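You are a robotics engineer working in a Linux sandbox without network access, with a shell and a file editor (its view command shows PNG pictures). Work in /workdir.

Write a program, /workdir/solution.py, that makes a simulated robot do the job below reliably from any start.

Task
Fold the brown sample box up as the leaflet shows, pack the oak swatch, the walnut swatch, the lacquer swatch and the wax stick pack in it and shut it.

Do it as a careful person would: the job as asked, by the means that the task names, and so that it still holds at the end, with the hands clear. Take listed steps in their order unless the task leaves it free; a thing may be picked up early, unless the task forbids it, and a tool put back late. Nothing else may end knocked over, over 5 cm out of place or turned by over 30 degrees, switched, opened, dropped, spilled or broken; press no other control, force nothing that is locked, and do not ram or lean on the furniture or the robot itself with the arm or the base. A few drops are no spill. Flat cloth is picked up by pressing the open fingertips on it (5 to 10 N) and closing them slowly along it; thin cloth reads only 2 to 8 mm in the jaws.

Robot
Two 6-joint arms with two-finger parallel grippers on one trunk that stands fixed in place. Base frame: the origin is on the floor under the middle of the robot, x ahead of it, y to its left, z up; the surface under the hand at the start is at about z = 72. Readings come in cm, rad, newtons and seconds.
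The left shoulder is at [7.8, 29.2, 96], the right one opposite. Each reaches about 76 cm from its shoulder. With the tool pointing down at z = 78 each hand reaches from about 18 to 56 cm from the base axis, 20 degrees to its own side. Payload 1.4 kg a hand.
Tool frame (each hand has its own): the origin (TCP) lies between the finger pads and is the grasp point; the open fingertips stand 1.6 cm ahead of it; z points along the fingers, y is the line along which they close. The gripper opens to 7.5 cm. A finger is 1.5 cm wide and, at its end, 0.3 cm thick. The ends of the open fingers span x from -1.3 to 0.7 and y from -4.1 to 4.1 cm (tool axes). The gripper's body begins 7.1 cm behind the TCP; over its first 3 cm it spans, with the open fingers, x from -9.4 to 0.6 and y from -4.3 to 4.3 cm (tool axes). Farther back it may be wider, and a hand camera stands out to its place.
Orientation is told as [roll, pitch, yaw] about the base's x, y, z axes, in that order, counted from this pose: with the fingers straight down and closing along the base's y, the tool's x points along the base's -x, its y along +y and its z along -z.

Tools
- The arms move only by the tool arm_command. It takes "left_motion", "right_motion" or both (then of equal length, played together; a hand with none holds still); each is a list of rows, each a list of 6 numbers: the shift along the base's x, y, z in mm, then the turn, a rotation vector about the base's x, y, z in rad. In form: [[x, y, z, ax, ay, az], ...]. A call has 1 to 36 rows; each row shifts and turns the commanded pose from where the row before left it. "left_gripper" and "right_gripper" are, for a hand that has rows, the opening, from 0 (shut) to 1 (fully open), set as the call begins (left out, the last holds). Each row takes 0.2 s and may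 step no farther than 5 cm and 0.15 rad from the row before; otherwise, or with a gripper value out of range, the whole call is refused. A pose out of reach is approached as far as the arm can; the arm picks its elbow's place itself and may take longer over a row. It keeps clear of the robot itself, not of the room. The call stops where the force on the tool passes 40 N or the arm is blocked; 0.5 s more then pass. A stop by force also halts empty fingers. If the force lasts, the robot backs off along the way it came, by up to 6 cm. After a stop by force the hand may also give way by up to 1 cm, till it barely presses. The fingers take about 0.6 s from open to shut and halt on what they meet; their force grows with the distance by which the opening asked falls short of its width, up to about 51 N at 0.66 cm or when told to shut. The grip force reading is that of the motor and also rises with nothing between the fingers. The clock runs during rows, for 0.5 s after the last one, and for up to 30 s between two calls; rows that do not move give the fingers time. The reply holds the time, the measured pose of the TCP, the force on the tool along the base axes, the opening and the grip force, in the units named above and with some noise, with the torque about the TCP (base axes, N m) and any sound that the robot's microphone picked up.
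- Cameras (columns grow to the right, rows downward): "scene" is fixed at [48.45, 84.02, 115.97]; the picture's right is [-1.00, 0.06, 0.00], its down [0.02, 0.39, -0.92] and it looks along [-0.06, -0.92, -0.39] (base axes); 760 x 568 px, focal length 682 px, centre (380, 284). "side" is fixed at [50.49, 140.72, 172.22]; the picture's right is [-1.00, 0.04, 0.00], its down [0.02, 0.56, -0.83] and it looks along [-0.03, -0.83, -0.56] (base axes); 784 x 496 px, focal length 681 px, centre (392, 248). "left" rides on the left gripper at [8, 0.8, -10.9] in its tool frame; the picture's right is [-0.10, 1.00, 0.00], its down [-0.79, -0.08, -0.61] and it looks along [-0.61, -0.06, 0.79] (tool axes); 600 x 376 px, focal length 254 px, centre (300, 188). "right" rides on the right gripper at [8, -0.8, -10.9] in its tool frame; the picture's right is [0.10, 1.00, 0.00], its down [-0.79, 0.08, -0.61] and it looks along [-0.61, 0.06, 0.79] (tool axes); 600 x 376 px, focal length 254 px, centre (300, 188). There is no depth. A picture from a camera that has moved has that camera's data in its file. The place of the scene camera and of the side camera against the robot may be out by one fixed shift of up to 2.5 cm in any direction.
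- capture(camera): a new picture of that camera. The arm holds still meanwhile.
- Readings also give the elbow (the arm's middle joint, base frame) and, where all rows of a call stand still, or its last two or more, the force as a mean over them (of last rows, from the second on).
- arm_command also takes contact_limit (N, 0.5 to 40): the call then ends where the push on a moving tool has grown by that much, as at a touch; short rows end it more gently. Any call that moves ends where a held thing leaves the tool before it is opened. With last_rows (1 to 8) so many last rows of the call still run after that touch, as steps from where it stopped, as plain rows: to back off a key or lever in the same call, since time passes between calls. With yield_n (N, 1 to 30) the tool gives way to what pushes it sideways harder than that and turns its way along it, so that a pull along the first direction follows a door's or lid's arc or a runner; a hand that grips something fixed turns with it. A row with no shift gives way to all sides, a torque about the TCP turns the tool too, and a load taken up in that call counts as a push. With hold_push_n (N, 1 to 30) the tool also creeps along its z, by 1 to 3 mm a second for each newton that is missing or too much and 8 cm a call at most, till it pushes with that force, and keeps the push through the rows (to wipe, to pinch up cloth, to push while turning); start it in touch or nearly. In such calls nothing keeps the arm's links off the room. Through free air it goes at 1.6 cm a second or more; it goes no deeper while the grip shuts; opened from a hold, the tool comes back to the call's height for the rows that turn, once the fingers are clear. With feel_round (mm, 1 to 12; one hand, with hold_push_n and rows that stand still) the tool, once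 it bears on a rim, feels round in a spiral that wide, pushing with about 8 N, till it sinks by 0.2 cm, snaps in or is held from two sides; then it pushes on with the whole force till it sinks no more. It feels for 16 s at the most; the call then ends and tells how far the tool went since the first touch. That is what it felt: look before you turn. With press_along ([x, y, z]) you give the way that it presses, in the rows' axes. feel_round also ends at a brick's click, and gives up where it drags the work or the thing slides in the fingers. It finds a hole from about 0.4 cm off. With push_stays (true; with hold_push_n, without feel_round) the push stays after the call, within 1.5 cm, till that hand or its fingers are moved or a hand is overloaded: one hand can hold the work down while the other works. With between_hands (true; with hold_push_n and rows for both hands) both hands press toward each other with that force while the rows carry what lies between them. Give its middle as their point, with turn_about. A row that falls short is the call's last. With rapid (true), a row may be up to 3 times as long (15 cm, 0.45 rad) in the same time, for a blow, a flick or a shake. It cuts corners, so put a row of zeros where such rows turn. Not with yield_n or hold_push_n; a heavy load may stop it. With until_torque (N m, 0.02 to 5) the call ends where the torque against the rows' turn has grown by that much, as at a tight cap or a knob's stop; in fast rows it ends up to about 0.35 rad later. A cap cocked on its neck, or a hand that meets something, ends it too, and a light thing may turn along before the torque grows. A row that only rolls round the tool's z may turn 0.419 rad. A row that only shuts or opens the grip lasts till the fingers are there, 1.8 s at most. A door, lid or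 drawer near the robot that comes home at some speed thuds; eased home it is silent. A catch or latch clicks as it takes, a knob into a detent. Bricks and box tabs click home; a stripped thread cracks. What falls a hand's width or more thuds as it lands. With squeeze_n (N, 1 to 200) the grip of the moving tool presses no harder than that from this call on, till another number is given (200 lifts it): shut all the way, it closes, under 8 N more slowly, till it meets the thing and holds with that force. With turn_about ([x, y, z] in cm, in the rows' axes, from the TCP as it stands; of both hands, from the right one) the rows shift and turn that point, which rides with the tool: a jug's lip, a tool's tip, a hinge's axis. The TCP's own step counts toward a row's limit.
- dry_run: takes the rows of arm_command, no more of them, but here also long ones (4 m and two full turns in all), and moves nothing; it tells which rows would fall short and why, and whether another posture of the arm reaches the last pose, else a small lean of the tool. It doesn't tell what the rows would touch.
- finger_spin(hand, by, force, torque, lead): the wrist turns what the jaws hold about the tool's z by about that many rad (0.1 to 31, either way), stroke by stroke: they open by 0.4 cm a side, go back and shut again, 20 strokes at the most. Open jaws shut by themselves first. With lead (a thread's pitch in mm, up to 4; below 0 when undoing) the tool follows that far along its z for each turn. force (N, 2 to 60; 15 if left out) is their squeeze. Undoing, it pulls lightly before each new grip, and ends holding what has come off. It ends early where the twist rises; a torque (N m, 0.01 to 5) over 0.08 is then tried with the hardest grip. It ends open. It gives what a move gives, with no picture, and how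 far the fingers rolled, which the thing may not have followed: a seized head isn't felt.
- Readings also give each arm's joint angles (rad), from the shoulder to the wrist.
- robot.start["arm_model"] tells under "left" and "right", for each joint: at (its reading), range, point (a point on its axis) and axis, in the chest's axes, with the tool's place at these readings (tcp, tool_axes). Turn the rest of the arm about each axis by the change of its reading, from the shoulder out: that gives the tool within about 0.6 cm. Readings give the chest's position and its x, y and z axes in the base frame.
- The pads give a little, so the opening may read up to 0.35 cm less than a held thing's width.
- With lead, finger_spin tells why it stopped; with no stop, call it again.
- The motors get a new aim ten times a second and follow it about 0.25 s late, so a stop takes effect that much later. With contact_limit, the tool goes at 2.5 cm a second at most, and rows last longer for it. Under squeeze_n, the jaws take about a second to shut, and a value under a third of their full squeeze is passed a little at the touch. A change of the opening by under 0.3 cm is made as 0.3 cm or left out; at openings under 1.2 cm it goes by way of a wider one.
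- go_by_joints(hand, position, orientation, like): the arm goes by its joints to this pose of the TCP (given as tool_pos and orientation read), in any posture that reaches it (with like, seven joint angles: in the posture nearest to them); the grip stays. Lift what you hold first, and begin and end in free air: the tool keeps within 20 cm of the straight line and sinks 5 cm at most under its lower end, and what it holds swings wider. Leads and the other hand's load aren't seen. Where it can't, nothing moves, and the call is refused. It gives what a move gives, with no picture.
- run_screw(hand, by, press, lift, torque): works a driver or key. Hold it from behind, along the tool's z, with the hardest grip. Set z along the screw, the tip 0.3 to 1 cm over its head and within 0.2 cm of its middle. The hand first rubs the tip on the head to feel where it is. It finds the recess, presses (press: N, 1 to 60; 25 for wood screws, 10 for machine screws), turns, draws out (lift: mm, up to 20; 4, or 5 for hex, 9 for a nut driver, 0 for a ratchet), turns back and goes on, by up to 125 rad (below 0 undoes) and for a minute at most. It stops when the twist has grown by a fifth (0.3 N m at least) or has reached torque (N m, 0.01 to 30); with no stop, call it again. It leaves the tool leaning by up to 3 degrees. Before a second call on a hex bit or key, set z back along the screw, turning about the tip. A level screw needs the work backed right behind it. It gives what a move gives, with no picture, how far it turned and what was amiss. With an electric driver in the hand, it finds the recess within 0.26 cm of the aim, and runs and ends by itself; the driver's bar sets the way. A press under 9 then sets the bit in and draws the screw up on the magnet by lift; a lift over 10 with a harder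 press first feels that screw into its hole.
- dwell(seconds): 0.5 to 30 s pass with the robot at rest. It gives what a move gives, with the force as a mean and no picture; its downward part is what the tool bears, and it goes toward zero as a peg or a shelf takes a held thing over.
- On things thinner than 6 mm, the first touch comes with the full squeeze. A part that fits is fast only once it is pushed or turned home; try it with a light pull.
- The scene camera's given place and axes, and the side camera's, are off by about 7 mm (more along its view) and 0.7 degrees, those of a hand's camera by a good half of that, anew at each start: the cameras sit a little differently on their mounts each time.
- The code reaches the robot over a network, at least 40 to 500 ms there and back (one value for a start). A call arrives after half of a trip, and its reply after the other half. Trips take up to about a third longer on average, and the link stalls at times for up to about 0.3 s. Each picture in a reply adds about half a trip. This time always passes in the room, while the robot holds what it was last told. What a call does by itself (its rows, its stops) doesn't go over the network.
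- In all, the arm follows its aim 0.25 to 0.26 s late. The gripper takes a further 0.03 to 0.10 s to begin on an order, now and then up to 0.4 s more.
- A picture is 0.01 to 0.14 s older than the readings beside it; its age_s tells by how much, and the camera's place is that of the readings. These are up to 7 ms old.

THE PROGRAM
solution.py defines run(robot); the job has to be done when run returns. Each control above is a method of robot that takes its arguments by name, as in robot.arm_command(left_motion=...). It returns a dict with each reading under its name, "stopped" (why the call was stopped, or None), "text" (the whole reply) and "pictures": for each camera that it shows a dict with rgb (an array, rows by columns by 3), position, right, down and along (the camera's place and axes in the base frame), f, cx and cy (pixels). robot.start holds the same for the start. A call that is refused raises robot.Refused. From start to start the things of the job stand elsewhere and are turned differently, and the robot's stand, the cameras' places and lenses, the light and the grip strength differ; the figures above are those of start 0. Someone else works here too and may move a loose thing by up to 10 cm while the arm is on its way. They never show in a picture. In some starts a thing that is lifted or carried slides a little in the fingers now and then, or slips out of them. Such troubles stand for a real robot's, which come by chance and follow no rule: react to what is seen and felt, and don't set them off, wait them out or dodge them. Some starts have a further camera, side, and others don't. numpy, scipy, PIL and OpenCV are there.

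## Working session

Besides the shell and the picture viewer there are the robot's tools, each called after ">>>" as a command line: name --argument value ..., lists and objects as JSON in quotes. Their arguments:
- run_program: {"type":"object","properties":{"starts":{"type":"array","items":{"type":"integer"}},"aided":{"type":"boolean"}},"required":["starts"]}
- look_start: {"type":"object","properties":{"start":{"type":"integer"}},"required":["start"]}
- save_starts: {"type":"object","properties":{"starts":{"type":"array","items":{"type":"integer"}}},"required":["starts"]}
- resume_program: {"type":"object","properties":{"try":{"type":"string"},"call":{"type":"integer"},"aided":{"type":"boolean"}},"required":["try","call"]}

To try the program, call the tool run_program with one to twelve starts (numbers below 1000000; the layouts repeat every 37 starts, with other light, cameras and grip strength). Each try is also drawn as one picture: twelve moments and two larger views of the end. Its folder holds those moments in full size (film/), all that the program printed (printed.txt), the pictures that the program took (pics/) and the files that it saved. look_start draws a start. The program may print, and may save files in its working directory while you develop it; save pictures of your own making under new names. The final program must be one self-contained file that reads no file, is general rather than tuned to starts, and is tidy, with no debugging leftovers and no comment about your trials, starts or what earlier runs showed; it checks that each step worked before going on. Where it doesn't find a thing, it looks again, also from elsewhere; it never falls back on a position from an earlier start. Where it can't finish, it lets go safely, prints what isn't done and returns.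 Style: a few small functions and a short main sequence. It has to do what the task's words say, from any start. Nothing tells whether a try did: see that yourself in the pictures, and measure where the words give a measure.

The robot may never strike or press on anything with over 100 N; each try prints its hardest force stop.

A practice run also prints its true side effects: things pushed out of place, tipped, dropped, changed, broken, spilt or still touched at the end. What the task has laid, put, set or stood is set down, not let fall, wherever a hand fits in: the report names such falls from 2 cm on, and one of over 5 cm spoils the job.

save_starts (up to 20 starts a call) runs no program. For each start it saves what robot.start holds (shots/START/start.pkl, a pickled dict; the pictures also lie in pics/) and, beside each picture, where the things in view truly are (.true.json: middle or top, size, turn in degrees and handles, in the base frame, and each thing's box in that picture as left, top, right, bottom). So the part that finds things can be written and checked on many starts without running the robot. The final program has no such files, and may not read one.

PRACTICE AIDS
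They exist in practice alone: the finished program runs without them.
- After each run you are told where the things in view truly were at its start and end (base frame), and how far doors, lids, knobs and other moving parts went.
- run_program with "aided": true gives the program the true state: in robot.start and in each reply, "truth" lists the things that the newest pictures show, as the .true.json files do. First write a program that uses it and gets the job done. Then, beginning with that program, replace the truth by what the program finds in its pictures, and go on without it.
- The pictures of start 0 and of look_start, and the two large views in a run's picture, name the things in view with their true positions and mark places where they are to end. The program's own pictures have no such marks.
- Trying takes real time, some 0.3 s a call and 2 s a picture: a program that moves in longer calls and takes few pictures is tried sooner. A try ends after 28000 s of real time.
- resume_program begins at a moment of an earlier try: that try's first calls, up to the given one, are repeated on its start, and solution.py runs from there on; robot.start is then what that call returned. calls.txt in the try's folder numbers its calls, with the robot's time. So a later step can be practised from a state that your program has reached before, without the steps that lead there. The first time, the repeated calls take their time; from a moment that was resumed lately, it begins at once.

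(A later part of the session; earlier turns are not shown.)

```bash
cd /workdir; cat src/e_cell.py src/e_survey.py
```

```text
# ---- The robot; poses are (fingertip, tool axes) in the box frame, whose z is 0 on the table ----

def stacked(path):
    return np.array([pose[0] for pose in path]), np.array([pose[1] for pose in path])


def between(start, goal, step, turn):
    """Evenly spaced poses that lead from one pose to another."""
    shift, spin = goal[0] - start[0], rotvec(goal[1] @ start[1].T)
    count = int(max(1, np.ceil(np.linalg.norm(shift) / step), np.ceil(np.linalg.norm(spin) / turn)))
    return [(start[0] + share * shift, rot(share * spin) @ start[1]) for share in np.arange(1, count + 1) / count]


class Hand:
    def __init__(self, cell, name):
        self.cell, self.name = cell, name
        self.arm = Kinematics(cell.reply, name)
        self.offset, self.twist, self.lead = np.zeros(3), np.eye(3), np.zeros(3)
        self.command, self.opening = self.read(), self.width
        tip, axes = self.command
        self.mount = camera_mount([cell.reply["pictures"][name]], (tip - TIP * axes[:, 2], axes))

    def reading(self, key):
        return np.array(self.cell.reply[f"{self.name}_{key}"])

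    @property
    def width(self):
        return float(self.reading("gripper_width"))

    @property
    def force(self):
        return self.reading("contact_force") @ self.cell.turn

    @property
    def loaded(self):
        """Whether the fingers are shut on something as wide as an item."""
        return self.opening == 0 and self.width > 3.3

    def read(self):
        axes = Rotation.from_euler("xyz", self.reading("orientation")).as_matrix() @ DOWN
        return self.reading("tool_pos") + TIP * axes[:, 2], axes

    def to_box(self, pose):
        return (pose[0] + self.offset - self.cell.origin) @ self.cell.turn, self.cell.turn.T @ self.twist @ pose[1]

    def to_base(self, pose):
        return pose[0] @ self.cell.turn.T + self.cell.origin - self.offset, self.twist.T @ self.cell.turn @ pose[1]

    @property
    def pose(self):
        return self.to_box(self.read())

    @property
    def aim(self):
        tip, axes = self.to_box(self.command)
        return tip - self.lead, axes

    def finger(self, toward):
        """Where the inner edge of the fingertip on that side is."""
        tip, axes = self.pose
        return tip + axes[:, 1] * np.sign(axes[:, 1] @ toward) * self.width / 2

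    def toward_shoulder(self, spot):
        return unit(((self.arm.points[0] - self.cell.origin) @ self.cell.turn - spot) * vec(1, 1, 0))

    def obstructed(self, tips, axes, width):
        """At which of these poses (base frame) the hand meets something that stands on the table."""
        points = tips[:, None] + hand_points(width) @ axes.transpose(0, 2, 1) + self.offset
        return self.cell.table.meets(points).any(1) & (tips[:, 2] + self.offset[2] > TABLE - 0.5)

    def follows(self, path, width=7.5):
        """How many of these poses, from the first on, the arm can take with a little to spare."""
        tips, axes = self.to_base(stacked(path))
        count = int(np.cumprod(self.arm.spare(tips, axes, width + 0.6) > self.cell.margin).sum())
        return count and int(np.cumprod(~self.obstructed(tips[:count], axes[:count], width)).sum())

    def reaches(self, path, width=7.5):
        return self.follows(path, width) == len(path)

    def room(self, path, width):
        """The room that the arm takes along these poses."""
        return np.concatenate([self.arm.shape(*self.to_base(pose), width) for pose in path])

    def pushing(self, pose, force, lever=(0, 0, 0)):
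        turn = self.cell.turn
        return self.to_box(self.arm.pushing(*self.to_base(pose), turn @ force, turn @ vec(*lever)))

    def rows(self, path, width, step, turn):
        """For each pose, the rows that lead to it."""
        legs, wanted, (tip, axes) = [], self.command, self.command
        for pose in path:
            legs.append([])
            for wanted in between(wanted, self.to_base((pose[0] + self.lead, pose[1])), step, turn):
                for new_tip, new_axes in between((tip, axes), self.arm.nearest(*wanted, width), 4.7, 0.149):
                    legs[-1].append(np.r_[10 * (new_tip - tip - TIP * (new_axes - axes)[:, 2]), rotvec(new_axes @ axes.T)])
                    tip, axes = new_tip, new_axes
        return legs

    def follow(self, rows):
        tip, axes = self.command
        for row in rows:
            turned = rot(row[3:]) @ axes
            tip, axes = tip + row[:3] / 10 + TIP * (turned[:, 2] - axes[:, 2]), turned
        self.command = tip, axes

    def move(self, path, width=None, **options):
        self.cell.move({self: path}, {} if width is None else {self: width}, **options)

    def trim(self, within=0.15, most=1.5, weights=1):
        """Bring the hand to where it is aimed, by leading the soft joints."""
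        pose = self.aim
        for _ in range(4):
            miss = (pose[0] - self.pose[0]) * weights
            if np.linalg.norm(miss) < within:
                break
            self.lead = np.clip(self.lead + miss, -most, most)
            self.move([pose])
        note("  trim", self.cell.robot.n, self.lead, (pose[0] - self.pose[0]), np.degrees(rotvec(pose[1] @ self.pose[1].T)).round(1))  # dev

    def lowest(self, pose):
        return pose[0][2] + (hand_points(round(self.width, 1)) @ pose[1][2]).min()

    def touch(self, pose, height=0.0):
        """Lower the fingertips lightly onto the table, or onto something this high, and correct the hand's height by it."""
        for depth in (0.1, 0.55, 1.0, 1.45):
            before = self.lowest(self.pose)
            self.move([(pose[0] + (height - depth - self.lowest(pose)) * Z, pose[1])], step=0.7, settle=1)
            if self.force[2] > 16 or depth > 0.1 and before - self.lowest(self.pose) < 0.17:
                break
        note("  felt", self.cell.robot.n, depth, self.lowest(self.pose) - height, self.force)  # dev
        self.offset = self.offset - np.clip(self.lowest(self.pose) - height + 0.08, -1.2, 1.2) * Z

    def ease(self, most=15):
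        """Raise the poses to come if the hand presses down harder than this."""
        self.offset = self.offset - max(self.force[2] - most, 0) / 25 * Z

    def arc(self, start, goal, rise):
        """Poses (base frame) that lead evenly in the joints from one pose to another, rising on the way."""
        low, high = self.arm.limits.T
        corners = [np.clip(self.arm.inverse(tip + lift * Z, axes), low + 0.06 * (lift > 0), high - 0.06 * (lift > 0))
                   for (tip, axes), lift in ((start, 0), (start, rise), (goal, rise), (goal, 0))]
        return [self.arm.forward(joints)[:2] for a, b in zip(corners, corners[1:])
                for joints in np.linspace(a, b, int(np.ceil(np.abs(b - a).max() / 0.1 - 0.01)) + 1)[1:]] + [goal]

    def hazards(self, path, width, card, other, load):
        """At how many of these poses (base frame) the arm comes too near to anything."""
        tips, axes = stacked(path)
        count = self.obstructed(tips, axes, width).sum() + (trunk_gap(tips, axes, width) < 0).sum()
        for pose in path:
            tip, own = self.to_box(pose)
            count += hand_meets((tip + own[:, 2], own), width, card, 1.0) or tip[2] < 3
            count += gap(self.arm.shape(*pose, width), other) < 2.5
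            count += load and ((np.linalg.norm((card - tip)[:, :2], axis=1) < 4.5) & (card[:, 2] > tip[2] - 1.8)).any()
        return count

    def travel(self, pose, width=None, load=False, tries=3):
        """Go through free air to a pose."""
        cell, wide = self.cell, round(max(self.width, width or 0), 1)
        if self.arm.spare(*self.to_base(pose), self.width if width is None else width) < -0.02:
            raise Failed(f"the {self.name} hand cannot reach {np.round(pose[0])}")
        other = cell.other(self)
        card, other = card_points(cell.angles), other.arm.shape(*other.read(), round(other.width, 1))
        path = min((self.arc(self.command, self.to_base(pose), rise) for rise in (0, 4, 9, 15, 22)),
                   key=lambda path: 100 * self.hazards(path, wide, card, other, load) + len(path))
        note("  hazards", self.name, self.hazards(path, wide, card, other, load)) if self.hazards(path, wide, card, other, load) else 0  # dev
        self.lead = np.zeros(3)
        try:
            self.move([self.to_box(pose) for pose in path], width, step=2.5 if load else 4.5, turn=0.1 if load else 0.145, carrying=load)
        except FellShort:
            if tries == 1:
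                raise
            self.travel(pose, width, load, tries - 1)
        tip, axes = self.read()
        if np.linalg.norm(tip - self.command[0]) > 1.2 or np.linalg.norm(rotvec(axes @ self.command[1].T)) > 0.021:
            note("resync", self.name, tip - self.command[0])  # dev
            self.command = tip, axes

    def relax(self):
        """Stay in place, without any push."""
        self.lead = np.zeros(3)
        self.move([self.pose], settle=1)

    def back_off(self, distance):
        """Draw the fingers back along themselves, without any push."""
        tip, axes = self.pose
        with suppress(Failed):
            self.move([(tip, axes), (tip - distance * axes[:, 2], axes)])

    def park(self):
        tip = vec(23, 40 if self.name == "left" else -40, 99)
        if np.linalg.norm(self.command[0] - tip) > 3:
            self.travel(self.to_box((tip, DOWN)))

    def view(self):
        """A picture of the hand's camera, placed in the box frame."""
        view = View(self.cell.robot.capture(camera=self.name)["pictures"][self.name], self)
        tip, axes = self.pose
        view.eye, view.axes, view.reading = tip + axes @ (self.mount[0] - TIP * Z), axes @ self.mount[1], self.read()
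        return view

    def seen_pose(self, view):
        axes = view.axes @ self.mount[1].T
        return view.eye - axes @ (self.mount[0] - TIP * Z), axes

    def errors(self, view):
        """The offset and the twist of the arm's readings, from a view that was fitted to the box."""
        tip, axes = self.seen_pose(view)
        return self.cell.in_base(tip) - view.reading[0], self.cell.turn @ axes @ view.reading[1].T

    def look(self, slid=0.0, **doubts):
        """Measure where the hand is against the box, which may have slid this far (cm), and how its hinges stand."""
        cell, view, (tip, axes) = self.cell, self.view(), self.pose
        cell.doubt(**doubts)
        doubts = {**{name: 3 for name in HINGES if abs(cell.angles[name]) > 8 and name not in cell.locked}, **cell.doubts}
        before, named = (dict(cell.angles), view.eye, view.axes), dict(cell.doubts)  # dev
        view, angles, counts = fit_close(view, cell.angles, tip, slid, doubts)
        if fitted_share(counts) < (0.3 if cell.just_surveyed else 0.55):
            looked(self, view, before, slid, named, fitted_share(counts))  # dev
            raise Lost("the box is not where it should be")
        cell.angles, cell.just_surveyed = angles, False
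        cell.doubts = {name: doubt for name, doubt in cell.doubts.items() if not borne_out(counts, name)}
        (seen, seen_axes), blame = self.seen_pose(view), slid ** 2 / (slid ** 2 + 0.3 ** 2)
        anchor = cell.in_base(tip)
        cell.turn = cell.turn @ rot(-rotvec(seen_axes @ axes.T)[2] * Z)
        cell.origin = anchor - cell.turn @ (tip + blame * (seen - tip) * vec(1, 1, 0))
        self.offset, self.twist = self.errors(view)
        drift = 0.1 * (cell.left.offset + cell.right.offset) * vec(1, 1, 0)
        cell.origin, cell.left.offset, cell.right.offset = cell.origin - drift, cell.left.offset - drift, cell.right.offset - drift
        looked(self, view, before, slid, named, fitted_share(counts))  # dev


class Cell:
    def __init__(self, robot):
        self.robot, self.reply = robot, robot.start
        self.origin, self.turn = vec(40, 0, TABLE), np.eye(3)
        self.angles, self.margin, self.clicks = dict.fromkeys(HINGES, 0.0), 0.04, 0
        self.table, self.items, self.packed, self.just_surveyed = Table(), {}, {}, False
        self.stations, self.doubts, self.locked = list(STATIONS), {}, {}
        self.left, self.right = Hand(self, "left"), Hand(self, "right")

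    @property
    def yaw(self):
        return np.degrees(np.arctan2(self.turn[1, 0], self.turn[0, 0]))

    def hear(self, reply):
        self.reply = reply
        self.clicks += reply["text"].count("click")

    def wait(self, seconds):
        self.hear(self.robot.dwell(seconds=seconds))

    def doubt(self, **doubts):
        """Note by how many degrees these hinges may be off, until a picture shows them."""
        self.doubts.update({name: max(doubt, self.doubts.get(name, 0)) for name, doubt in doubts.items() if name not in self.locked})

    def in_base(self, points):
        return points @ self.turn.T + self.origin

    def supported(self, spot, margin):
        """Whether the table reaches this far round a spot of the box frame."""
        return self.table.free[self.table.cells(self.in_base(spot))] >= margin

    def room_round(self, points):
        """How far these points of the box frame stay from all else on the table."""
        return self.table.room[self.table.cells(self.in_base(points))].min()

    def item(self, name):
        """Where an item lies on the table, in the box frame."""
        spot, yaw = self.items[name]
        return (spot - self.origin) @ self.turn, yaw - self.yaw

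    def note_item(self, name, place):
        """Note where an item lies on the table (box frame), or with None that it does not."""
        self.items.pop(name, None)
        if place:
            self.items[name] = self.in_base(place[0] * vec(1, 1, 0)), place[1] + self.yaw
        self.table.lay_out([spot for spot, _ in self.items.values()])

    def other(self, hand):
        return self.left if hand is self.right else self.right

    @contextmanager
    def supposing(self, spot, yaw):
        """Plan for a while as if the box lay there, with more to spare."""
        here = self.origin, self.turn, self.margin
        self.origin, self.turn, self.margin = vec(*spot, TABLE), turn_z(yaw), 0.1
        try:
            yield
        finally:
            self.origin, self.turn, self.margin = here

    @contextmanager
    def stretching(self, bend):
        """Let the elbows straighten up to this bend for a while."""
        self.left.arm.least_bend = self.right.arm.least_bend = bend
        try:
            yield
        finally:
            self.left.arm.least_bend = self.right.arm.least_bend = Kinematics.least_bend

    def play(self, rows, count, options):
        """Run the hands' rows. Returns None, or else the row at which they stopped and why."""
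        for start in range(0, count, 36):
            part = {hand: (own + [np.zeros(6)] * count)[start:min(start + 36, count)] for hand, own in rows.items()}
            still = {hand: hand.read() for hand in (self.left, self.right) if hand not in part}
            self.hear(self.robot.arm_command(**{hand.name + "_motion": [row.tolist() for row in own]
                                                for hand, own in part.items()}, **options))
            why = self.reply["stopped"]
            for hand in (self.left, self.right):
                hand.follow(part.get(hand, ()))
                if why or hand.name + " hand out of reach" in self.reply["text"]:
                    hand.command = still.get(hand) or hand.read()
            if why or "out of reach" in self.reply["text"]:
                row = re.search(r"row (\d+)", why or "")
                return start + (int(row[1]) if row else count), why or "a pose was out of reach"

    def move(self, paths, widths, step=2.5, turn=0.12, settle=0, carrying=False, **options):
        """Move the hands through their poses; the widths are in cm. Unless carrying, card may leave the fingers."""
        for hand, width in widths.items():
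            hand.opening, options[hand.name + "_gripper"] = width, min(max(width / 7.5, 0), 1)
        idle = {hand: [hand.aim] for hand in (self.left, self.right) if hand not in paths}
        for _ in range(5):
            legs = {hand: hand.rows(path, round(max(hand.width, widths.get(hand, 0)), 1), step, turn) for hand, path in paths.items()}
            rows = {hand: sum(own, []) for hand, own in legs.items()}
            stop = self.play(rows, max(map(len, rows.values())) + settle, options)
            if not stop:
                return
            if carrying or "left the tool" not in stop[1]:
                break
            paths = {**idle, **{hand: path[min(np.searchsorted(np.cumsum([*map(len, legs[hand])]), stop[0]), len(path) - 1):]
                                for hand, path in paths.items()}}
        raise (Slipped if "left the tool" in stop[1] else FellShort if re.search("out of reach|blocked", stop[1]) else Failed)(stop[1])
# ---- Looking over the whole table ----

LOOKOUTS = {"right": ((31, -30, 145), (32, -16, 200), (36, -38, 190), (32, -14, 132)),
            "left": ((31, 28, 190), (33, 12, 165), (32, 14, 228), (36, 38, 140))}


def overview(cell, rounds):
    """Pictures from high up, with each hand at its lookouts, and of the fixed camera; all in the box frame."""
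    views = []
    for k in rounds:
        for hand in (cell.left, cell.right):
            x, y, turn = LOOKOUTS[hand.name][k]
            hand.travel(hand.to_box((vec(x, y, TABLE + 30), tool_axes(leaning(heading(turn), 8), heading(turn)))), 7.5 * (k % 2))
        views += [cell.left.view(), cell.right.view()]
    return views + [View(cell.robot.capture(camera="scene")["pictures"]["scene"]).enter(cell.origin, cell.turn)]


def locate_box(cell, views, reach, swing):
    """Find the box within this reach and turn of where it was. Returns the views that show it, fitted to it."""
    vague = [name for name in HINGES if cell.doubts.get(name, 0) > 5]
    spot, yaw, views = find_box(views, cell.angles, reach, np.arange(-swing, swing, 5), vague)
    cell.origin, cell.turn, cell.just_surveyed = cell.in_base(spot), cell.turn @ turn_z(yaw), True
    for name in vague:
        scan_hinge(views, cell.angles, name, cell.doubts[name])
        cell.doubts[name] = 12
    for view in views:
        fit_view(view, cell.angles, np.zeros(3), vec(1, 1, 1, 1, 1, 1), {}, (4, 3))
    note("located", cell.robot.n, len(views), cell.origin[:2], cell.yaw, box_error(cell), angs(cell.angles), "TRUE", angs(true_angles()))  # dev
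    return views


def locate_items(cell, views):
    """Find the items that are still to be packed, first near where they were. Returns whether all are in view."""
    seen = True
    for name in [name for name in ITEMS if name not in cell.packed]:
        place = name in cell.items and find_item(views, cell.angles, name, cell.item(name)[0], 12)
        place = place or find_item(views, cell.angles, name, np.zeros(3), 65)
        if place:
            cell.note_item(name, place)
        seen = seen and bool(place)
    note("items", seen, *[f"{name[:3]} {fmt(spot[:2].round(1))}" for name, (spot, _) in cell.items.items()])  # dev
    return seen


def survey(cell):
    """Find the box and the items, and map the table round them."""
    views = locate_box(cell, overview(cell, (0, 1)), 45, 180)
    for view in views:
        if view.hand:
            view.hand.twist = view.hand.errors(view)[1]
    if not locate_items(cell, views):
        locate_items(cell, views + overview(cell, (2, 3)))
    covered = [card_points(cell.angles)] + [plane(cell.item(name)[0], 3, 0.7).reshape(-1, 3) for name in cell.items]
    cell.table.measure(views, cell.origin, cell.turn, np.concatenate(covered))
    cell.note_item(None, None)


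def let_go_safely(cell):
    """Put down what the hands hold, open them and draw them back from whatever they touch."""
    for hand in (cell.left, cell.right):
        with suppress(Failed):
            while hand.loaded and hand.aim[0][2] > max(hand.pose[0][2] - 0.8, 0):
                hand.move([(hand.aim[0] - 0.7 * Z, hand.aim[1])], settle=1, carrying=True)
        if hand.pose[0][2] < 22:
            with suppress(Failed):
                hand.relax()
                hand.move([hand.aim], min(hand.width + 2.5, 7.5), settle=2, squeeze_n=200)
            hand.back_off(6)


def recover(cell, *unsure):
    """After a mishap: let go, and find the box, these hinges and the items anew."""
    let_go_safely(cell)
    cell.doubt(**dict.fromkeys(unsure, 35))
    views = locate_box(cell, overview(cell, (0, 1)), 20, 50)
    if not locate_items(cell, views):
        locate_items(cell, views + overview(cell, (2, 3)))


def persist(cell, step, *args, unsure=(), tries=4):
    """Do a step; after a mishap look anew and do it again."""
    for left in reversed(range(tries)):
        try:
            return step(cell, *args)
        except Failed as reason:
            note("!!! FAILED", cell.robot.n, step.__name__, *map(str, args), str(reason))  # dev
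            if not left:
                raise
            if not isinstance(reason, Moved):
                with suppress(Failed):
                    recover(cell, *unsure)
```

```bash
cd /workdir; sed -n 1,300p src/f_fold.py
```

```text
# ---- Ways to work on the card ----

LOW = 42
SIDES = ("sideR", "sideL")
SQUARE = dict.fromkeys(SIDES, 92)
LOCKED = {**dict.fromkeys(SIDES + ("fearR", "fearL", "front"), 90.0), "inner": 180.0}
WORK_PLACES = list(product(product((34, 37, 40, 43), (-9, -13, -17, -21)), range(-120, -221, -10)))
STATIONS = (((36, -9), -172), ((40, -11), -213), ((40, -13), -170))
UPRIGHT = (90, 75, 105, 60, 120, 48, 132)
HOLDING_LEANS = ((12, 0), (26, 0), (30, 35), (30, -35), (38, 0), (24, 65), (36, 45))
TILTS = (0, 15, -15, 30, -30, 42, -42, 52, -52)


def distance_to(cell, place):
    """How far the box is from a place and heading; a quarter of a cm counts for a degree."""
    return np.linalg.norm(place[0] - cell.origin[:2]) + abs(wrap(place[1] - cell.yaw)) / 4


def work_place(cell, plan):
    """The nearest other place to which the box can be slid so that a plan works out."""
    card = card_points(cell.angles)[::9]
    for place in sorted(WORK_PLACES, key=partial(distance_to, cell)):
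        if distance_to(cell, place) > 2.5 and max(cell.angles[side] for side in SIDES) > LOW:
            with cell.supposing(*place):
                fits = cell.supported(np.zeros(3), 4) and cell.room_round(card) > -1.5 and plan()
            if fits and len(plan_slide(cell, sliding_way(cell, *place))[0]) > 6:
                return place


def make_room(cell, plan):
    """Slide the box, or else put an item aside, so that a plan works out. Returns whether there was a way to."""
    place = work_place(cell, plan)
    if place:
        note("--- arrange", plan.func.__name__, *place)  # dev
        steer(cell, *place)
        return True
    with cell.table.ignoring_items():
        hindered = cell.items and plan()
    if hindered:
        put_aside(cell, min(cell.items, key=lambda name: cdist([cell.item(name)[0]], card_points(cell.angles)).min()))
    return bool(hindered)


def arrange(cell, plans, what):
    """Plan a step, by the first of the ways to plan it that works out, if need be after making room for it."""
    for plan in plans:
        found = plan()
        for _ in range(3):
            if found or not make_room(cell, plan):
                break
            found = plan()
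        if found:
            return found
    raise Failed(f"the hands cannot reach the {what}")


class Flap:
    """A panel's hinge as it lies now: a point on it, the way out when flat, the way up, and the way along."""

    def __init__(self, angles, name):
        turn, shift = panel_frames({**angles, name: 0})[name]
        _, point, out, outline = PANELS[name]
        self.point, self.out, self.up = turn @ point + shift, turn @ out, turn @ Z
        self.along = turn @ np.abs(np.cross(Z, out))
        self.length = ((outline - point[:2]) @ out[:2]).max()
        self.upright = abs(self.along[2]) > 0.5
        self.along *= np.sign(self.along[2]) if self.upright else 1
        self.name, self.now = name, angles[name]
        self.low = self.now < LOW and not self.upright and self.point[2] < 1
        self.taken = float(np.clip(self.now + 33, 48, 62)) if self.low else self.now

    def way(self, angle):
        return np.cos(np.radians(angle)) * self.out + np.sin(np.radians(angle)) * self.up

    def at(self, angle, radius, along=0.0, inward=0.0):
        return self.point + radius * self.way(angle) + along * self.along + inward * self.way(angle + 90)

    def axes(self, angle, tilt, side):
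        """Tool axes in the flap's plane, tilted along the hinge; side tells toward which end the camera looks."""
        cos, sin, way = np.cos(np.radians(tilt)), np.sin(np.radians(tilt)), self.way(angle)
        return tool_axes(cos * way + sin * self.along, side * (cos * self.along - sin * way))

    def grip(self, angle, along, tilt, side):
        """The pose that holds the flap by its faces."""
        return self.at(angle, 0.62 * self.length, along), self.axes(angle, tilt, side)

    def grips(self, angles, *how):
        tip, axes = self.grip(0, *how)
        turns = Rotation.from_rotvec(np.outer(angles, np.cross(self.out, self.up)), degrees=True).as_matrix()
        return list(zip(turns @ (tip - self.point) + self.point, turns @ axes))


def finger_pose(tip, axes, width, toward):
    """The pose that puts the fingertip on that side at a place."""
    return tip - width / 2 * axes[:, 1] * np.sign(axes[:, 1] @ toward), axes


def resting(most):
    """The angle to which a crease springs back after it was held for a while."""
    return 0.59 * most


def pinch_path(hand, flap, along, side, press=28):
    """Poses that roll the open hand about its inner fingertip, which presses on the card next to a flap."""
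    pivot, span = flap.at(0, flap.length - 6.9, along, CARD / 2), 6.9
    path = [finger_pose(pivot + lift * Z, flap.axes(86.5, 0, side), span + 0.9, -flap.out) for lift in (1.4, -0.3)]
    for lean, slack in ((-3.5, 0.9), (-3.5, 0.2), (-1, 0.1), (6, 0), (15, -0.3), (24, -0.8), (31, -1.5), (37, -1.9)):
        pose = finger_pose(pivot, flap.axes(90 + lean, 0, side), span + slack, -flap.out)
        path.append(hand.pushing(pose, -press * Z, pivot - pose[0]))
    return path


def plan_pinch(cell, name, places, facing=1.0):
    """How many poses of a pinch can be taken, and how; a hand that rolls toward its shoulder has less hold."""
    flap = Flap(cell.angles, name)
    ways = [(hand.follows(pinch_path(hand, flap, along, side)), hand, along, side)
            for hand, along, side in product((cell.right, cell.left), places, (1, -1))
            if -flap.out @ hand.toward_shoulder(flap.at(0, 0, along)) <= facing]
    return max((way for way in ways if way[0] >= 9), key=lambda way: way[0], default=None)


def pinch_lift(cell, name, places):
    """Crease a flat flap so that its edge stays off the table."""
    count, hand, along, side = arrange(cell, [partial(plan_pinch, cell, name, places, facing) for facing in (0.57, 1.0)], name)
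    note("--- pinch", name, hand.name, along, side, count)  # dev
    cell.other(hand).park()
    flap = Flap(cell.angles, name)
    tip, axes = pinch_path(hand, flap, along, side)[0]
    hand.travel((tip + 5 * Z, axes), 7.5)
    hand.look(0.4)
    hand.move([(tip, axes)])
    hand.trim()
    hand.touch((tip, axes))
    path = pinch_path(hand, flap, along, side)[:count]
    with suppress(Failed):
        hand.move(path[1:3], step=1.2, settle=1)
        hand.ease(30)
        hand.move(path[3:4], 0, squeeze_n=21, settle=5)
        where(hand, "shut", name)  # dev
        hand.move(path[4:], turn=0.06, settle=1)
    where(hand, "rolled", name)  # dev
    if hand.width > 3.8:
        cell.wait(20)
        where(hand, "held", name)  # dev
        cell.angles[name] = max(cell.angles[name], 25 if flap.length < 4.2 else 19)
    else:
        cell.angles[name] += 6
    hand.move([hand.pushing(hand.pose, -8 * Z)], 7.5, settle=1)
    hand.move([(tip + 0.3 * Z - 0.5 * flap.out, flap.axes(105, 0, side)), (tip + 5 * Z, axes)])
    hand.look(1.2, **{name: 10})


def holding_path(hand, spot, lean, swing, turn, press=20):
    toward = turn_z(swing) @ hand.toward_shoulder(spot)
    pose = spot, tool_axes(leaning(toward, lean), turn_z(turn) @ toward)
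    return [(spot + 7 * Z, pose[1]), (spot + 1.2 * Z, pose[1]), pose, hand.pushing(pose, -press * Z) if press and hand.reaches([pose], 0) else pose]


def hold_beside(holder, spots, room):
    """A way to press on the card at one of the spots, clear of the room that the other arm takes."""
    card, best = card_points(holder.cell.angles), (1.8, None)
    room = room[np.unique(np.round(room / 1.2), axis=0, return_index=True)[1]]
    for (lean, swing), spot, turn in product(HOLDING_LEANS, spots, (0, 45, -45, 85, -85)):
        hold = vec(*spot, CARD), lean, swing, turn
        pose = holding_path(holder, *hold, 0)[2]
        if holder.cell.supported(hold[0], 2) and gap(holder.room([pose], 0), room) > best[0] and not hand_meets(pose, 0, card[card[:, 2] > 0.8], 0.6):
            path = holding_path(holder, *hold)
            clear = holder.reaches(path, 0) and gap(holder.room(path[2:], 0), room)
            if clear > 4.5:
                return hold
            best = (clear, hold) if clear > best[0] else best
    return best[1]


def hold_down(holder, hold):
    holder.cell.other(holder).park()
    holder.travel(holding_path(holder, *hold)[0], 0)
    holder.look(0.3)
    holder.move(holding_path(holder, *hold)[1:2], step=1.5)
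    holder.touch(holding_path(holder, *hold)[2], CARD)
    holder.move(holding_path(holder, *hold)[3:], step=1.5, settle=1)
    where(holder, "holding", "-")  # dev


def approach(flap, along, tilt, side):
    """Poses that bring the fingers, 3 cm open, round a flap's edge; under a low flap, one slides along the table."""
    tip, axes = flap.grip(flap.taken, along, tilt, side)
    if not flap.low:
        return [(tip - back * axes[:, 2], axes) for back in (5.5, 3, 0)]
    edge, low = flap.at(flap.now, flap.length, along), 0.3 + 0.45 * abs(np.sin(np.radians(tilt)))
    slope = flap.way(flap.taken) / flap.way(flap.taken)[2]
    under = edge - (edge[2] - low) * slope
    outside = under + 1.05 * np.linalg.norm(slope) * flap.out
    above = outside + max(edge[2] + 0.2 - low, 0.6) * slope
    path = [finger_pose(spot, axes, 3, flap.out) for spot in (above + 3.4 * Z, above, outside, under)]
    return path + [(under - 0.3 * Z, axes)]


def rolls(cell, flap, least, goal, places, tilts):
    """The ways to turn a flap in one grip, the best first: how far, with which hand, and how."""
    angles, found = np.linspace(flap.taken, goal, 25), []
    card = card_points(cell.angles, np.array(NAMES)[CARRIED[flap.name]])
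    needed = np.sum([angle < least or resting(angle) < flap.now + 3 for angle in angles])
    for tilt, along, side in product(tilts, places, (-1, 1)):
        path = flap.grips(angles, along, tilt, side)
        for hand in (cell.right, cell.left):
            count = hand.follows(path, 0.3)
            if count > needed and hand.reaches(approach(flap, along, tilt, side), 3):
                count = next((k for k in range(count) if hand_meets(path[k], 0.3, card)), count)
                if count > needed:
                    score = angles[count - 1] - 12 * (abs(along) > 7) - 0.5 * tilts.index(tilt)
                    found.append((score, angles[count - 1], hand, (along, tilt, side)))
    return [way[1:] for way in sorted(found, key=lambda way: -way[0])]


def take_flap(hand, name, *how, squeeze=200):
    """Grip a flap by its faces. Returns the angle at which it is held."""
    cell = hand.cell
    hand.travel(approach(Flap(cell.angles, name), *how)[0], 3)
    hand.look(0.4, **{name: 4})
    flap = Flap(cell.angles, name)
    path = approach(flap, *how)
    hand.move(path[1:2])
    hand.trim()
    if flap.low and cell.supported(path[2][0], 1.5):
        hand.touch(path[2])
    hand.move(path[2:4], step=0.7 if flap.low else 1.2, settle=1)
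    where(hand, "around", name)  # dev
    hand.move(path[-1:], 0, squeeze_n=squeeze, step=0.6, settle=4)
    where(hand, "gripped", name)  # dev
    if hand.width < 0.1:
        cell.doubt(**{name: 40})
        raise Failed(f"the fingers missed the {name}")
    return flap.taken


def let_go(hand, slid=1.2, **doubts):
    hand.move([hand.aim], 3, settle=1)
    hand.back_off(5.5)
    hand.look(slid, **doubts)


def note_fold(cell, name, most):
    """Expect a crease to spring back from this angle; the flaps on it may have been bent on the way."""
    cell.angles[name] = max(cell.angles[name], resting(most))
    cell.doubt(**{hinge: 12 for hinge in HINGES if name in (hinge, PANELS[hinge][0])})


def plan_roll(cell, name, least, goal, places, tilts, spots):
    flap = Flap(cell.angles, name)
    for limit, hand, how in rolls(cell, flap, least, goal, places, tilts)[:6]:
        if not spots:
            return limit, hand, how, None
        path = flap.grips(np.linspace(flap.taken, limit, 8), *how)
        hold = hold_beside(cell.other(hand), spots, hand.room(path + approach(flap, *how)[:1], 3))
        if hold:
            return limit, hand, how, hold


def turn_flap(hand, flap, start, limit, how, push):
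    """Turn a gripped flap as far as it goes toward the limit, hold it there until the crease has set, and ease it back."""
    with suppress(Failed):
        for angles in np.linspace(start, limit, 10)[1:].reshape(3, 3):
            hand.ease()
            hand.move([hand.pushing(pose, -push * Z) for pose in flap.grips(angles, *how)], turn=0.07)
    most = 90 + np.degrees(rotvec(hand.aim[1] @ flap.grip(90, *how)[1].T) @ np.cross(flap.out, flap.up))
    where(hand, "rolled", flap.name, PANELS[flap.name][0])  # dev
    hand.cell.wait(5 if flap.upright else 30)
    where(hand, "held", flap.name, PANELS[flap.name][0])  # dev
    note_fold(hand.cell, flap.name, most)
    hand.move(flap.grips(np.linspace(most, max(resting(most) + 6, start), 5), *how), turn=0.09)


def roll_flap(cell, name, enough, goal, places, tilts=TILTS, spots=()):
    """Grip a flap by its faces and turn it toward the goal; the other hand holds the box at one of the spots, if any."""
    limit, hand, how, hold = arrange(cell, [partial(plan_roll, cell, name, least, goal, places, tilts, spots) for least in (enough, 0)], name)
    note("--- roll", name, limit, hand.name, *how, *(hold or ()))  # dev
    hold_down(cell.other(hand), hold) if hold else cell.other(hand).park()
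    slid = 0.3 if hold else 1.2
    try:
        start = take_flap(hand, name, *how)
        turn_flap(hand, Flap({**cell.angles, **SQUARE}, name), start, limit, how, 0 if hold else 3)
    except Failed:
        note("  roll failed")  # dev
        cell.doubt(**{name: 30})
        slid = 2.5
    let_go(hand, slid)
    if hold:
        hand.park()
        cell.other(hand).back_off(7)


def pressing_route(flap, goal, along, side):
    """One fingertip stands on the card while the other one lays a raised flap over toward it."""
    pivot = flap.at(0, -min(flap.length + 1.3, 6.8 - flap.length * np.cos(np.radians(flap.now))), along, CARD / 2)
    axes = flap.axes(90 + np.clip((flap.now - 65) / 2, 0, 12), 0, side)
    route = [(finger_pose(pivot + lift * Z, axes, 7.5, -flap.out), 7.5, np.zeros(3)) for lift in (7, 3.5, -0.3)]
    route.append((route[-1][0], 7.5, -12 * Z))
    for angle in np.linspace(flap.now, goal, 8)[1:]:
        span = flap.at(angle, 0.66 * flap.length, along, -0.3) - pivot
```

```bash
cd /workdir; sed -n 301,590p src/f_fold.py; cat src/g_lid.py
```

```text
        width = min(np.linalg.norm(span), 7.5)
        axes = flap.axes(90 + np.degrees(np.arcsin(span[2] / width)), 0, side)
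        route.append((finger_pose(pivot, axes, width, -flap.out), width, -22 * Z))
    return route


def can_follow(hand, route):
    return all(hand.reaches([pose], width) and hand.reaches([hand.pushing(pose, force)], width) for pose, width, force in route)


def plan_press(cell, name, goal, places):
    flap, card = Flap(cell.angles, name), card_points(cell.angles, np.array(NAMES)[CARRIED[name]])
    for along, hand, side in product(places, (cell.right, cell.left), (1, -1)):
        route = pressing_route(flap, goal, along, side)
        if can_follow(hand, route) and not any(hand_meets(pose, width, card[card[:, 2] > 0.8]) for pose, width, _ in route):
            return hand, (goal, along, side)


def press_flap(cell, name, goal, places):
    """Lay a raised flap far over, so that it springs back to upright; the hand falls short of the goal by a little."""
    hand, how = arrange(cell, [partial(plan_press, cell, name, goal, places)], name)
    note("--- press", name, hand.name, *how)  # dev
    cell.other(hand).park()
    hand.travel(*pressing_route(Flap(cell.angles, name), *how)[0][:2])
    hand.look(0.4, **{name: 4})
    route = pressing_route(Flap(cell.angles, name), *how)
    hand.move([route[1][0]])
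    hand.trim(0.25)
    hand.touch(route[2][0], CARD)
    with suppress(Failed):
        follow(hand, route[3:], name, step=1.5, turn=0.08)
    cell.wait(30)
    where(hand, "held", name)  # dev
    note_fold(cell, name, goal - 13)
    with suppress(Failed):
        follow(hand, [(pose, width, -10 * Z) for pose, width, _ in route[-3:2:-2]], name)
    hand.move([pose for pose, _, _ in route[2::-2]], 7.5)
    hand.look(0.8)


def fold_flap(cell, name, places, least, rest):
    """Turn a flap that lies on the table past upright, so that it springs back to the angle rest, or to the least one."""
    goal, middle, rolled, presses = rest / resting(1), [along for along in places if abs(along) < 7], False, 0
    for attempt in range(10):
        flap, farthest = Flap(cell.angles, name), min(goal, 155)
        if flap.now > least - 2 * max(presses - 1, 0):
            return
        if flap.now < (17 if attempt < 2 else 11):
            pinch_lift(cell, name, middle)
        elif flap.now < 55 or not rolled and rolls(cell, flap, farthest - 5, farthest, places, TILTS):
            roll_flap(cell, name, 105, farthest, places)
            rolled = True
        else:
            press_flap(cell, name, min(goal + 13 + 5 * presses, 182), middle)
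            presses += 1
    raise Failed(f"the {name} does not stay up")


def ear_spots(name):
    ear = PANELS[name][1][:2]
    return sorted((spot for spot in product((-5, 0, 5), (-10, -5, 0, 5, 10)) if np.linalg.norm(spot - ear) > 12.5),
                  key=lambda spot: abs(spot[1]) > 7)


def fold_ear(cell, name):
    spots = ear_spots(name)
    for _ in range(4):
        if cell.angles[name] > 70:
            return
        roll_flap(cell, name, 140, 150, (0.0,), UPRIGHT, spots)
    if cell.angles[name] <= 70:
        raise Failed(f"the {name} does not stay folded")


def sliding_way(cell, spot, yaw):
    """Shifts and turns (box frame) that lead the box to a place and heading, in a bow round what stands on the table."""
    shift, swing = (vec(*spot, TABLE) - cell.origin) @ cell.turn * vec(1, 1, 0), wrap(yaw - cell.yaw)
    card = card_points(cell.angles)[::9]

    def way(bow):
        return [(share * shift + np.sin(np.pi * share) * bow, share * swing) for share in np.linspace(0, 1, 11)]

    def cost(bow):
        return np.linalg.norm(bow) + sum(max(1 - cell.room_round(card @ turn_z(turn).T + place), 0) + 3 * (not cell.supported(place, 4))
                                         for place, turn in way(bow))

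    return way(min((size * heading(toward) for size in (0, 4, 8) for toward in range(0, 360, 45)), key=cost))


def sliding_path(pose, way):
    """The poses that take the gripped box along a way; the pads and the card give by a few degrees."""
    return [(turn_z(swing) @ pose[0] + shift + 0.5 * Z, turn_z(swing + np.clip(swing, -4, 4)) @ pose[1]) for shift, swing in way]


def plan_slide(cell, way):
    """The grip on a side that takes the box farthest along a way, after that part of the way."""
    best = [], None, None, None
    for tilt, name, hand, along, side in product(TILTS, SIDES, (cell.right, cell.left), (3, -3, 6, -6), (-1, 1)):
        flap = Flap(cell.angles, name)
        if len(best[0]) < len(way) and flap.now > LOW and hand.reaches(approach(flap, along, tilt, side), 3):
            pose = flap.grip(flap.now, along, tilt, side)
            count = hand.follows(sliding_path(pose, way), 3)
            if count > len(best[0]) and not hand_meets(pose, 3, card_points(cell.angles, [name])):
                best = way[:count], hand, name, (along, tilt, side)
    return best


def slide(hand, way):
    cell, (tip, axes) = hand.cell, hand.pose
    hand.move(sliding_path((tip, axes), way), step=1.2, turn=0.05, settle=1)
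    hand.trim(0.6, 4, vec(1, 1, 0))
    turn = turn_z(np.degrees(rotvec(hand.pose[1] @ axes.T)[2]) - np.clip(way[-1][1], -4, 4))
    cell.origin, cell.turn = cell.in_base((hand.pose[0] - turn @ tip) * vec(1, 1, 0)), cell.turn @ turn
    hand.relax()


def steer(cell, spot, yaw):
    """Slide the box to a place and heading, by a raised side."""
    for attempt in range(4):
        if distance_to(cell, (spot, yaw)) < 2.5 + attempt / 2:
            return
        way, hand, name, how = plan_slide(cell, sliding_way(cell, spot, yaw))
        if len(way) < 3:
            raise Failed("the box cannot be moved to where both hands reach it")
        note("--- steer", name, hand.name, len(way), *how, "to", spot, yaw, "room", min(cell.room_round(card_points(cell.angles) @ turn_z(t).T + p) for p, t in way))  # dev
        cell.other(hand).park()
        take_flap(hand, name, *how)
        slide(hand, way[1:])
        where(hand, "steered", name)  # dev
        let_go(hand)


def follow(hand, route, name, **options):
    """Go along a route of poses, each with its opening and the force that it takes."""
    for pose, width, force in route:
        with suppress(Slipped):
            hand.move([hand.pushing(pose, force)], width, **options)
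        where(hand, "route", *name.split())  # dev


def lifting_route(angles, *how):
    """The inner wall, held by its faces, draws the front wall up and lets it down again."""
    route = [(pose, 3, np.zeros(3)) for pose in approach(Flap(angles, "inner"), *how)[:1]]
    for front, bend, pull in ((15, 5, 1), (35, -5, 3), (52, -22, 5), (65, -33, 6), (45, -15, 2), (30, 0, 0)):
        pose = Flap({**angles, "front": front}, "inner").grip(angles["inner"] + bend, *how)
        route.append((pose, 0, pull * Flap(angles, "front").way(front + 90)))
    return route


def hold_during(hand, route, along):
    """If the hand can follow the route: how the other one can hold the box meanwhile, in line with the push."""
    if can_follow(hand, route):
        room = np.concatenate([hand.room([pose, hand.pushing(pose, force)], width) for pose, width, force in route])
        return hold_beside(hand.cell.other(hand), [(along, 1), (along, 3.5), (along - 2, 4), (along, 5)], room)


def plan_lift(cell):
    for tilt, hand, side in product(TILTS[:7], (cell.left, cell.right), (1, -1)):
        hold = hold_during(hand, lifting_route(cell.angles, 0, tilt, side), 0)
        if hold:
            return hand, (0, tilt, side), hold


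def lift_front(cell):
    """Crease the front wall, so that a finger fits under it."""
    hand, how, hold = arrange(cell, [partial(plan_lift, cell)], "front wall")
    note("--- lift front", hand.name, *how, *hold)  # dev
    hold_down(cell.other(hand), hold)
    take_flap(hand, "inner", *how)
    follow(hand, lifting_route(cell.angles, *how)[1:], "front inner", step=0.8)
    cell.angles["front"] = 25
    let_go(hand, 0.3, front=12, inner=12)
    hand.park()
    cell.other(hand).back_off(7)


def closing_route(angles, along, tilt, side):
    """One finger's pad raises the front wall; then the other finger turns the inner wall over the ears and down."""
    flap, route = Flap(angles, "front"), []

    def add(tip, lean, width, force):
        route.append((finger_pose(tip, flap.axes(lean, tilt, side), width, -Y), width, force))

    for back, up, push in ((7.0, 5, 0), (6.4, 1.6, 0), (6.2, -0.1, 2), (6.0, 0.9, 0), (4.0, 0.8, 0)):
        add(flap.at(0, back, along) + up * Z, 50, 7.2, -push * Z)
    for front, lean, depth, push in ((40, 55, 1.4, 2), (57, 62, 1.7, 3), (70, 56, 1.8, 5), (82, 50, 1.9, 7), (90, 44, 2.0, 8)):
        add(flap.at(front, flap.length, along, -CARD / 2) - depth * flap.way(max(lean, front)), lean, 7.2, push * flap.way(front + 90))
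    for lean, width, *force in ((45, 4.5, 7, -2), (58, 3.9, 4, -7), (72, 3.5, 2, -9), (84, 3.0, 0, -9), (90, 2.2, 0, -7)):
        add(flap.at(90, 2.6, along, -CARD / 2), lean, width, vec(0, *force))
    return route


def stroking_route(along, axes):
    return [((vec(along, -7.25, height), axes), width, -push * Z) for height, width, push in ((3.0, 2.3, 0), (1.7, 1.2, 17))]


def topping_route(along, lean, toward, turn):
    """The shut fingertips press on the top of the front wall."""
    spot, axes = vec(along, -7.15, 5.3), tool_axes(leaning(heading(toward), lean), heading(turn))
    return [((spot + lift * Z, axes), 0, vec(0, push / 14, -push)) for lift, push in ((6, 0), (1.3, 0), (0, 8), (0, 28))]


def plan_top(hand, room):
    for lean, along, toward, turn in product((0, 12, 24), (-4.5, -6), (180, 135, 90), (90, 65, 115)):
        route = topping_route(along, lean, toward, turn)
        if can_follow(hand, route) and gap(hand.room([route[0][0], route[3][0], hand.pushing(*route[3][::2])], 0), room) > 2.5:
            return along, lean, toward, turn


def plan_close(cell):
    for how in ((2, 35, 1), (2, 26, 1), (3, 42, 1), (1, 18, 1)):
        route = closing_route(cell.angles, *how)
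        stroke = stroking_route(how[0], route[-1][0][1])
        hold = hold_during(cell.left, route + stroke, how[0])
        top = hold and plan_top(cell.right, cell.left.room([stroke[0][0], cell.left.pushing(*stroke[1][::2])], 2.3))
        if top:
            return how, hold, top


def stroke_down(hand, along, axes, squeeze):
    """Squeeze the double wall and stroke down it, which draws the inner wall down."""
    (high, width, _), (low, _, force) = stroking_route(along, axes)
    hand.relax()
    hand.move([high], max(width, hand.width + 0.6 * (squeeze > 13)), settle=1)
    hand.trim(0.7, 1.2)
    hand.lead = np.zeros(3)
    where(hand, "high", "front", "inner", "top")  # dev
    with suppress(Failed):
        hand.move([high], 0, squeeze_n=squeeze, settle=6)
        where(hand, "soft", "front", "inner", "top")  # dev
        hand.move([hand.pushing(low, force)], step=1, settle=2)
    where(hand, "down", "front", "inner", "top")  # dev


def turn_in(hand, how):
    """Raise the front wall and turn the inner wall over the ears. Returns the hand's axes."""
    cell = hand.cell
    hand.travel(*closing_route(cell.angles, *how)[0][:2])
    hand.look(inner=4, front=4)
    route = closing_route(cell.angles, *how)
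    hand.move([route[1][0]], step=1.2)
    hand.touch(route[2][0])
    hand.move([route[3][0]])
    hand.trim(0.25)
    follow(hand, route[4:], "front inner top", step=0.9, turn=0.08)
    cell.wait(1)
    if hand.width > 2.9:
        cell.angles.update(front=45, inner=100)
        raise Failed("the inner wall does not go over the ears")
    cell.angles.update(front=90, inner=175)
    return route[-1][0][1]


def press_top(hand, top):
    route = topping_route(*top)
    hand.back_off(8)
    hand.travel(*route[0][:2])
    with suppress(Lost):
        hand.look(0.3, inner=6)
    hand.move([route[1][0]], step=1.5)
    hand.trim()
    with suppress(Failed):
        follow(hand, route[2:], "front inner top", step=1, settle=1)


def close_front(cell):
    """Raise the front wall, fold the inner wall over the ears and press its tabs into the floor until they click."""
    how, hold, top = arrange(cell, [partial(plan_close, cell)], "front wall")
    note("--- close front", *how, *hold, *top)  # dev
    hand, helper, clicks = cell.left, cell.right, cell.clicks
    hold_down(helper, hold)
    axes = turn_in(hand, how)
    stroke_down(hand, how[0], axes, 13)
    if cell.clicks == clicks:
        press_top(helper, top)
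    for attempt in range(6):
        if cell.clicks == clicks:
            stroke_down(hand, how[0], axes, 14 + 10 * attempt * (hand.width > 1.6))
            cell.wait(4)
    cell.locked = LOCKED if cell.clicks > clicks else {}
    cell.angles.update(cell.locked or dict(front=55, inner=110))
    cell.doubts = {name: doubt for name, doubt in cell.doubts.items() if name not in cell.locked}
    hand.relax()
    hand.move([(hand.aim[0] + 0.5 * Z, axes)], 4, settle=1)
    helper.back_off(6)
    helper.park()
    hand.back_off(7)
    if not cell.locked:
        raise Failed("the tabs of the front wall did not click")
    hand.look(1.0)
# ---- The lid ----

RAISING = ((0, 0), (12, 3), (28, 6), (44, 8), (60, 9), (76, 10))


def raising_route(angles, name, along, tilt, side, last_tilt):
    """A wing, held lightly by its faces so that it can pivot there, draws the lid and the back wall up."""
    flap = Flap(angles, name)
    route = [(approach(flap, along, tilt, side)[0], 3, np.zeros(3))]
    for back, lid in RAISING:
        tip = Flap({**angles, "back": back, "lid": lid}, name).at(flap.now, 0.55 * flap.length, along)
        axes = flap.axes(flap.now, tilt + (last_tilt - tilt) * back / RAISING[-1][0], side)
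        route.append(((tip, axes), 0, 1.5 * Flap(angles, "back").way(back + 90) * (back > 0)))
    return route


def plan_raise(cell):
    for (tilt, last_tilt), name, hand, along, side in product(
            ((15, -35), (0, -35), (-15, -42), (30, -35), (-30, -50)), ("wingR", "wingL"), (cell.right, cell.left), (1.5, -0.5), (1, -1)):
        route = raising_route(cell.angles, name, along, tilt, side, last_tilt)
        if can_follow(hand, route) and not any(hand_meets(pose, 3, card_points({**cell.angles, "back": back, "lid": lid}, [name]))
                                               for (pose, _, _), (back, lid) in zip(route[1:], RAISING)):
            hold = hold_beside(cell.other(hand), [(0, -1), (-4, -1), (4, -1)], hand.room([pose for pose, _, _ in route], 3))
            if hold:
                return hand, name, (along, tilt, side, last_tilt), hold


def raise_lid(cell):
    hand, name, how, hold = arrange(cell, [partial(plan_raise, cell)], "lid")
    note("--- raise", hand.name, name, *how, *hold)  # dev
    hold_down(cell.other(hand), hold)
    take_flap(hand, name, *how[:3], squeeze=16)
    route = raising_route(cell.angles, name, *how)
    follow(hand, route[2:], "back lid " + name, step=1.2, turn=0.07)
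    cell.wait(30)
    where(hand, "held", "back", "lid", name)  # dev
    hand.move([route[-2][0], route[-3][0]], step=1.2, turn=0.07, settle=1)
    cell.angles.update(back=resting(RAISING[-1][0]), lid=2)
    let_go(hand, 0.3, back=10, lid=10)
    hand.park()
    cell.other(hand).back_off(7)


def on_lid(back, lid, axes, radius, push=0):
    """The fingertips at the lid's outside; while it still lies back, the fingers' flank is at its far edge."""
    flap = Flap({**dict.fromkeys(HINGES, 0), "back": back}, "lid")
    tip = flap.at(lid, flap.length, 0, -0.4) + 3 * axes[:, 2] if back + lid < 75 else flap.at(lid, radius, 0, -0.4)
    return finger_pose(tip + 0.3 * Y, axes, 0.9, -Y), 0.9, (22 / radius + push) * flap.way(lid + 90)


def shutting_route(angles, lean, toward, turn):
    """The hand goes behind the lid and lays it over until the tuck flap is inside the front wall."""
    axes = tool_axes(leaning(heading(toward), lean), heading(turn))
    route = [on_lid(angles["back"] + (88 - angles["back"]) * share, angles["lid"] + (10 - angles["lid"]) * share, axes, 11.5)
             for share in np.linspace(0, 1, 6)]
    route += [on_lid(89, lid, axes, radius, push) for lid, radius, push in (
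        (20, 10, 0), (32, 9, 0), (45, 8.3, 0), (57, 8, 0), (66, 8, 2), (74, 8, 5), (82, 8, 8), (88, 8, 11))]
    tip = route[0][0][0] + 2 * Y
    return [((tip - 7 * axes[:, 2], axes), 0.9, np.zeros(3)), ((tip, axes), 0.9, np.zeros(3))] + route


def horn_path(axes):
    """The fingers, leaning forward, come down astride the front wall; the back of the inner one is a shoehorn."""
    return [(vec(0, -7.1, 4.0) - back * axes[:, 2], axes) for back in (8, 3.5, 0)]


def plan_shut(cell):
    horns = (tool_axes(leaning(-Y, 28), heading(turn)) for turn in (0, 180))
    horn = next((axes for axes in horns if cell.left.reaches(horn_path(axes), 3.4)), None)
    for how in product((30, 24), (90, 75), (0, -12, 12)):
        route = shutting_route(cell.angles, *how)
        if horn is not None and can_follow(cell.right, route + [(route[-1][0], 0.9, -18 * Z)]):
            return how, horn


def set_horn(hand, axes):
    """Grip the front wall; the opening tells how deep the fingers are."""
    path = horn_path(axes)
    hand.travel(path[0], 3.4)
    hand.look(0.4, back=6)
    hand.move(path[1:2], step=1.5)
    hand.trim()
    tip = path[2][0]
    for _ in range(3):
        hand.move([(tip, axes)], 3.4, step=1.2, settle=1)
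        hand.move([(tip, axes)], 0, squeeze_n=14, settle=6)
        where(hand, "horn", "front")  # dev
        if 1.25 < hand.width < 1.8:
            return
        tip = tip + np.clip((hand.width - 1.5) / 0.47, -0.9, 0.9) * Z
    raise Failed("the fingers do not sit on the front wall")


def shut_lid(cell):
    how, horn = arrange(cell, [partial(plan_shut, cell)], "lid")
    note("--- shut", *how, horn[:, 2], horn[:, 0])  # dev
    hand, holder = cell.right, cell.left
    hand.park()
    set_horn(holder, horn)
    hand.travel(*shutting_route(cell.angles, *how)[0][:2])
    hand.look(0.3, back=6, lid=6)
    route = shutting_route(cell.angles, *how)
    hand.move([route[1][0]])
    hand.trim(0.3)
    follow(hand, route[2:-2], "back lid tuck", step=1.0, settle=1)
    for width, goal in ((2.4, route[-2]), (3.2, route[-1])):
        holder.move([holder.aim], width, settle=2)
        follow(hand, [goal], "back lid tuck", step=1.0, settle=1)
        if hand.pose[0][2] < 5.8:
            break
    holder.move(horn_path(horn)[1::-1], step=1)
    where(holder, "left off", "back", "lid", "tuck")  # dev
    over, axes = route[-1][0]
    follow(hand, [((over, axes), 0.9, -18 * Z)], "back lid tuck wingR wingL", step=0.8, settle=1)
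    cell.wait(30)
    where(hand, "held", "back", "lid", "tuck")  # dev
    cell.angles.update(back=90, lid=90, tuck=88)
    hand.move([(over, axes), (over - 10 * axes[:, 2], axes)], step=1)
    where(hand, "off", "back", "lid", "tuck")  # dev
    hand.look(1, lid=10, back=4)
```

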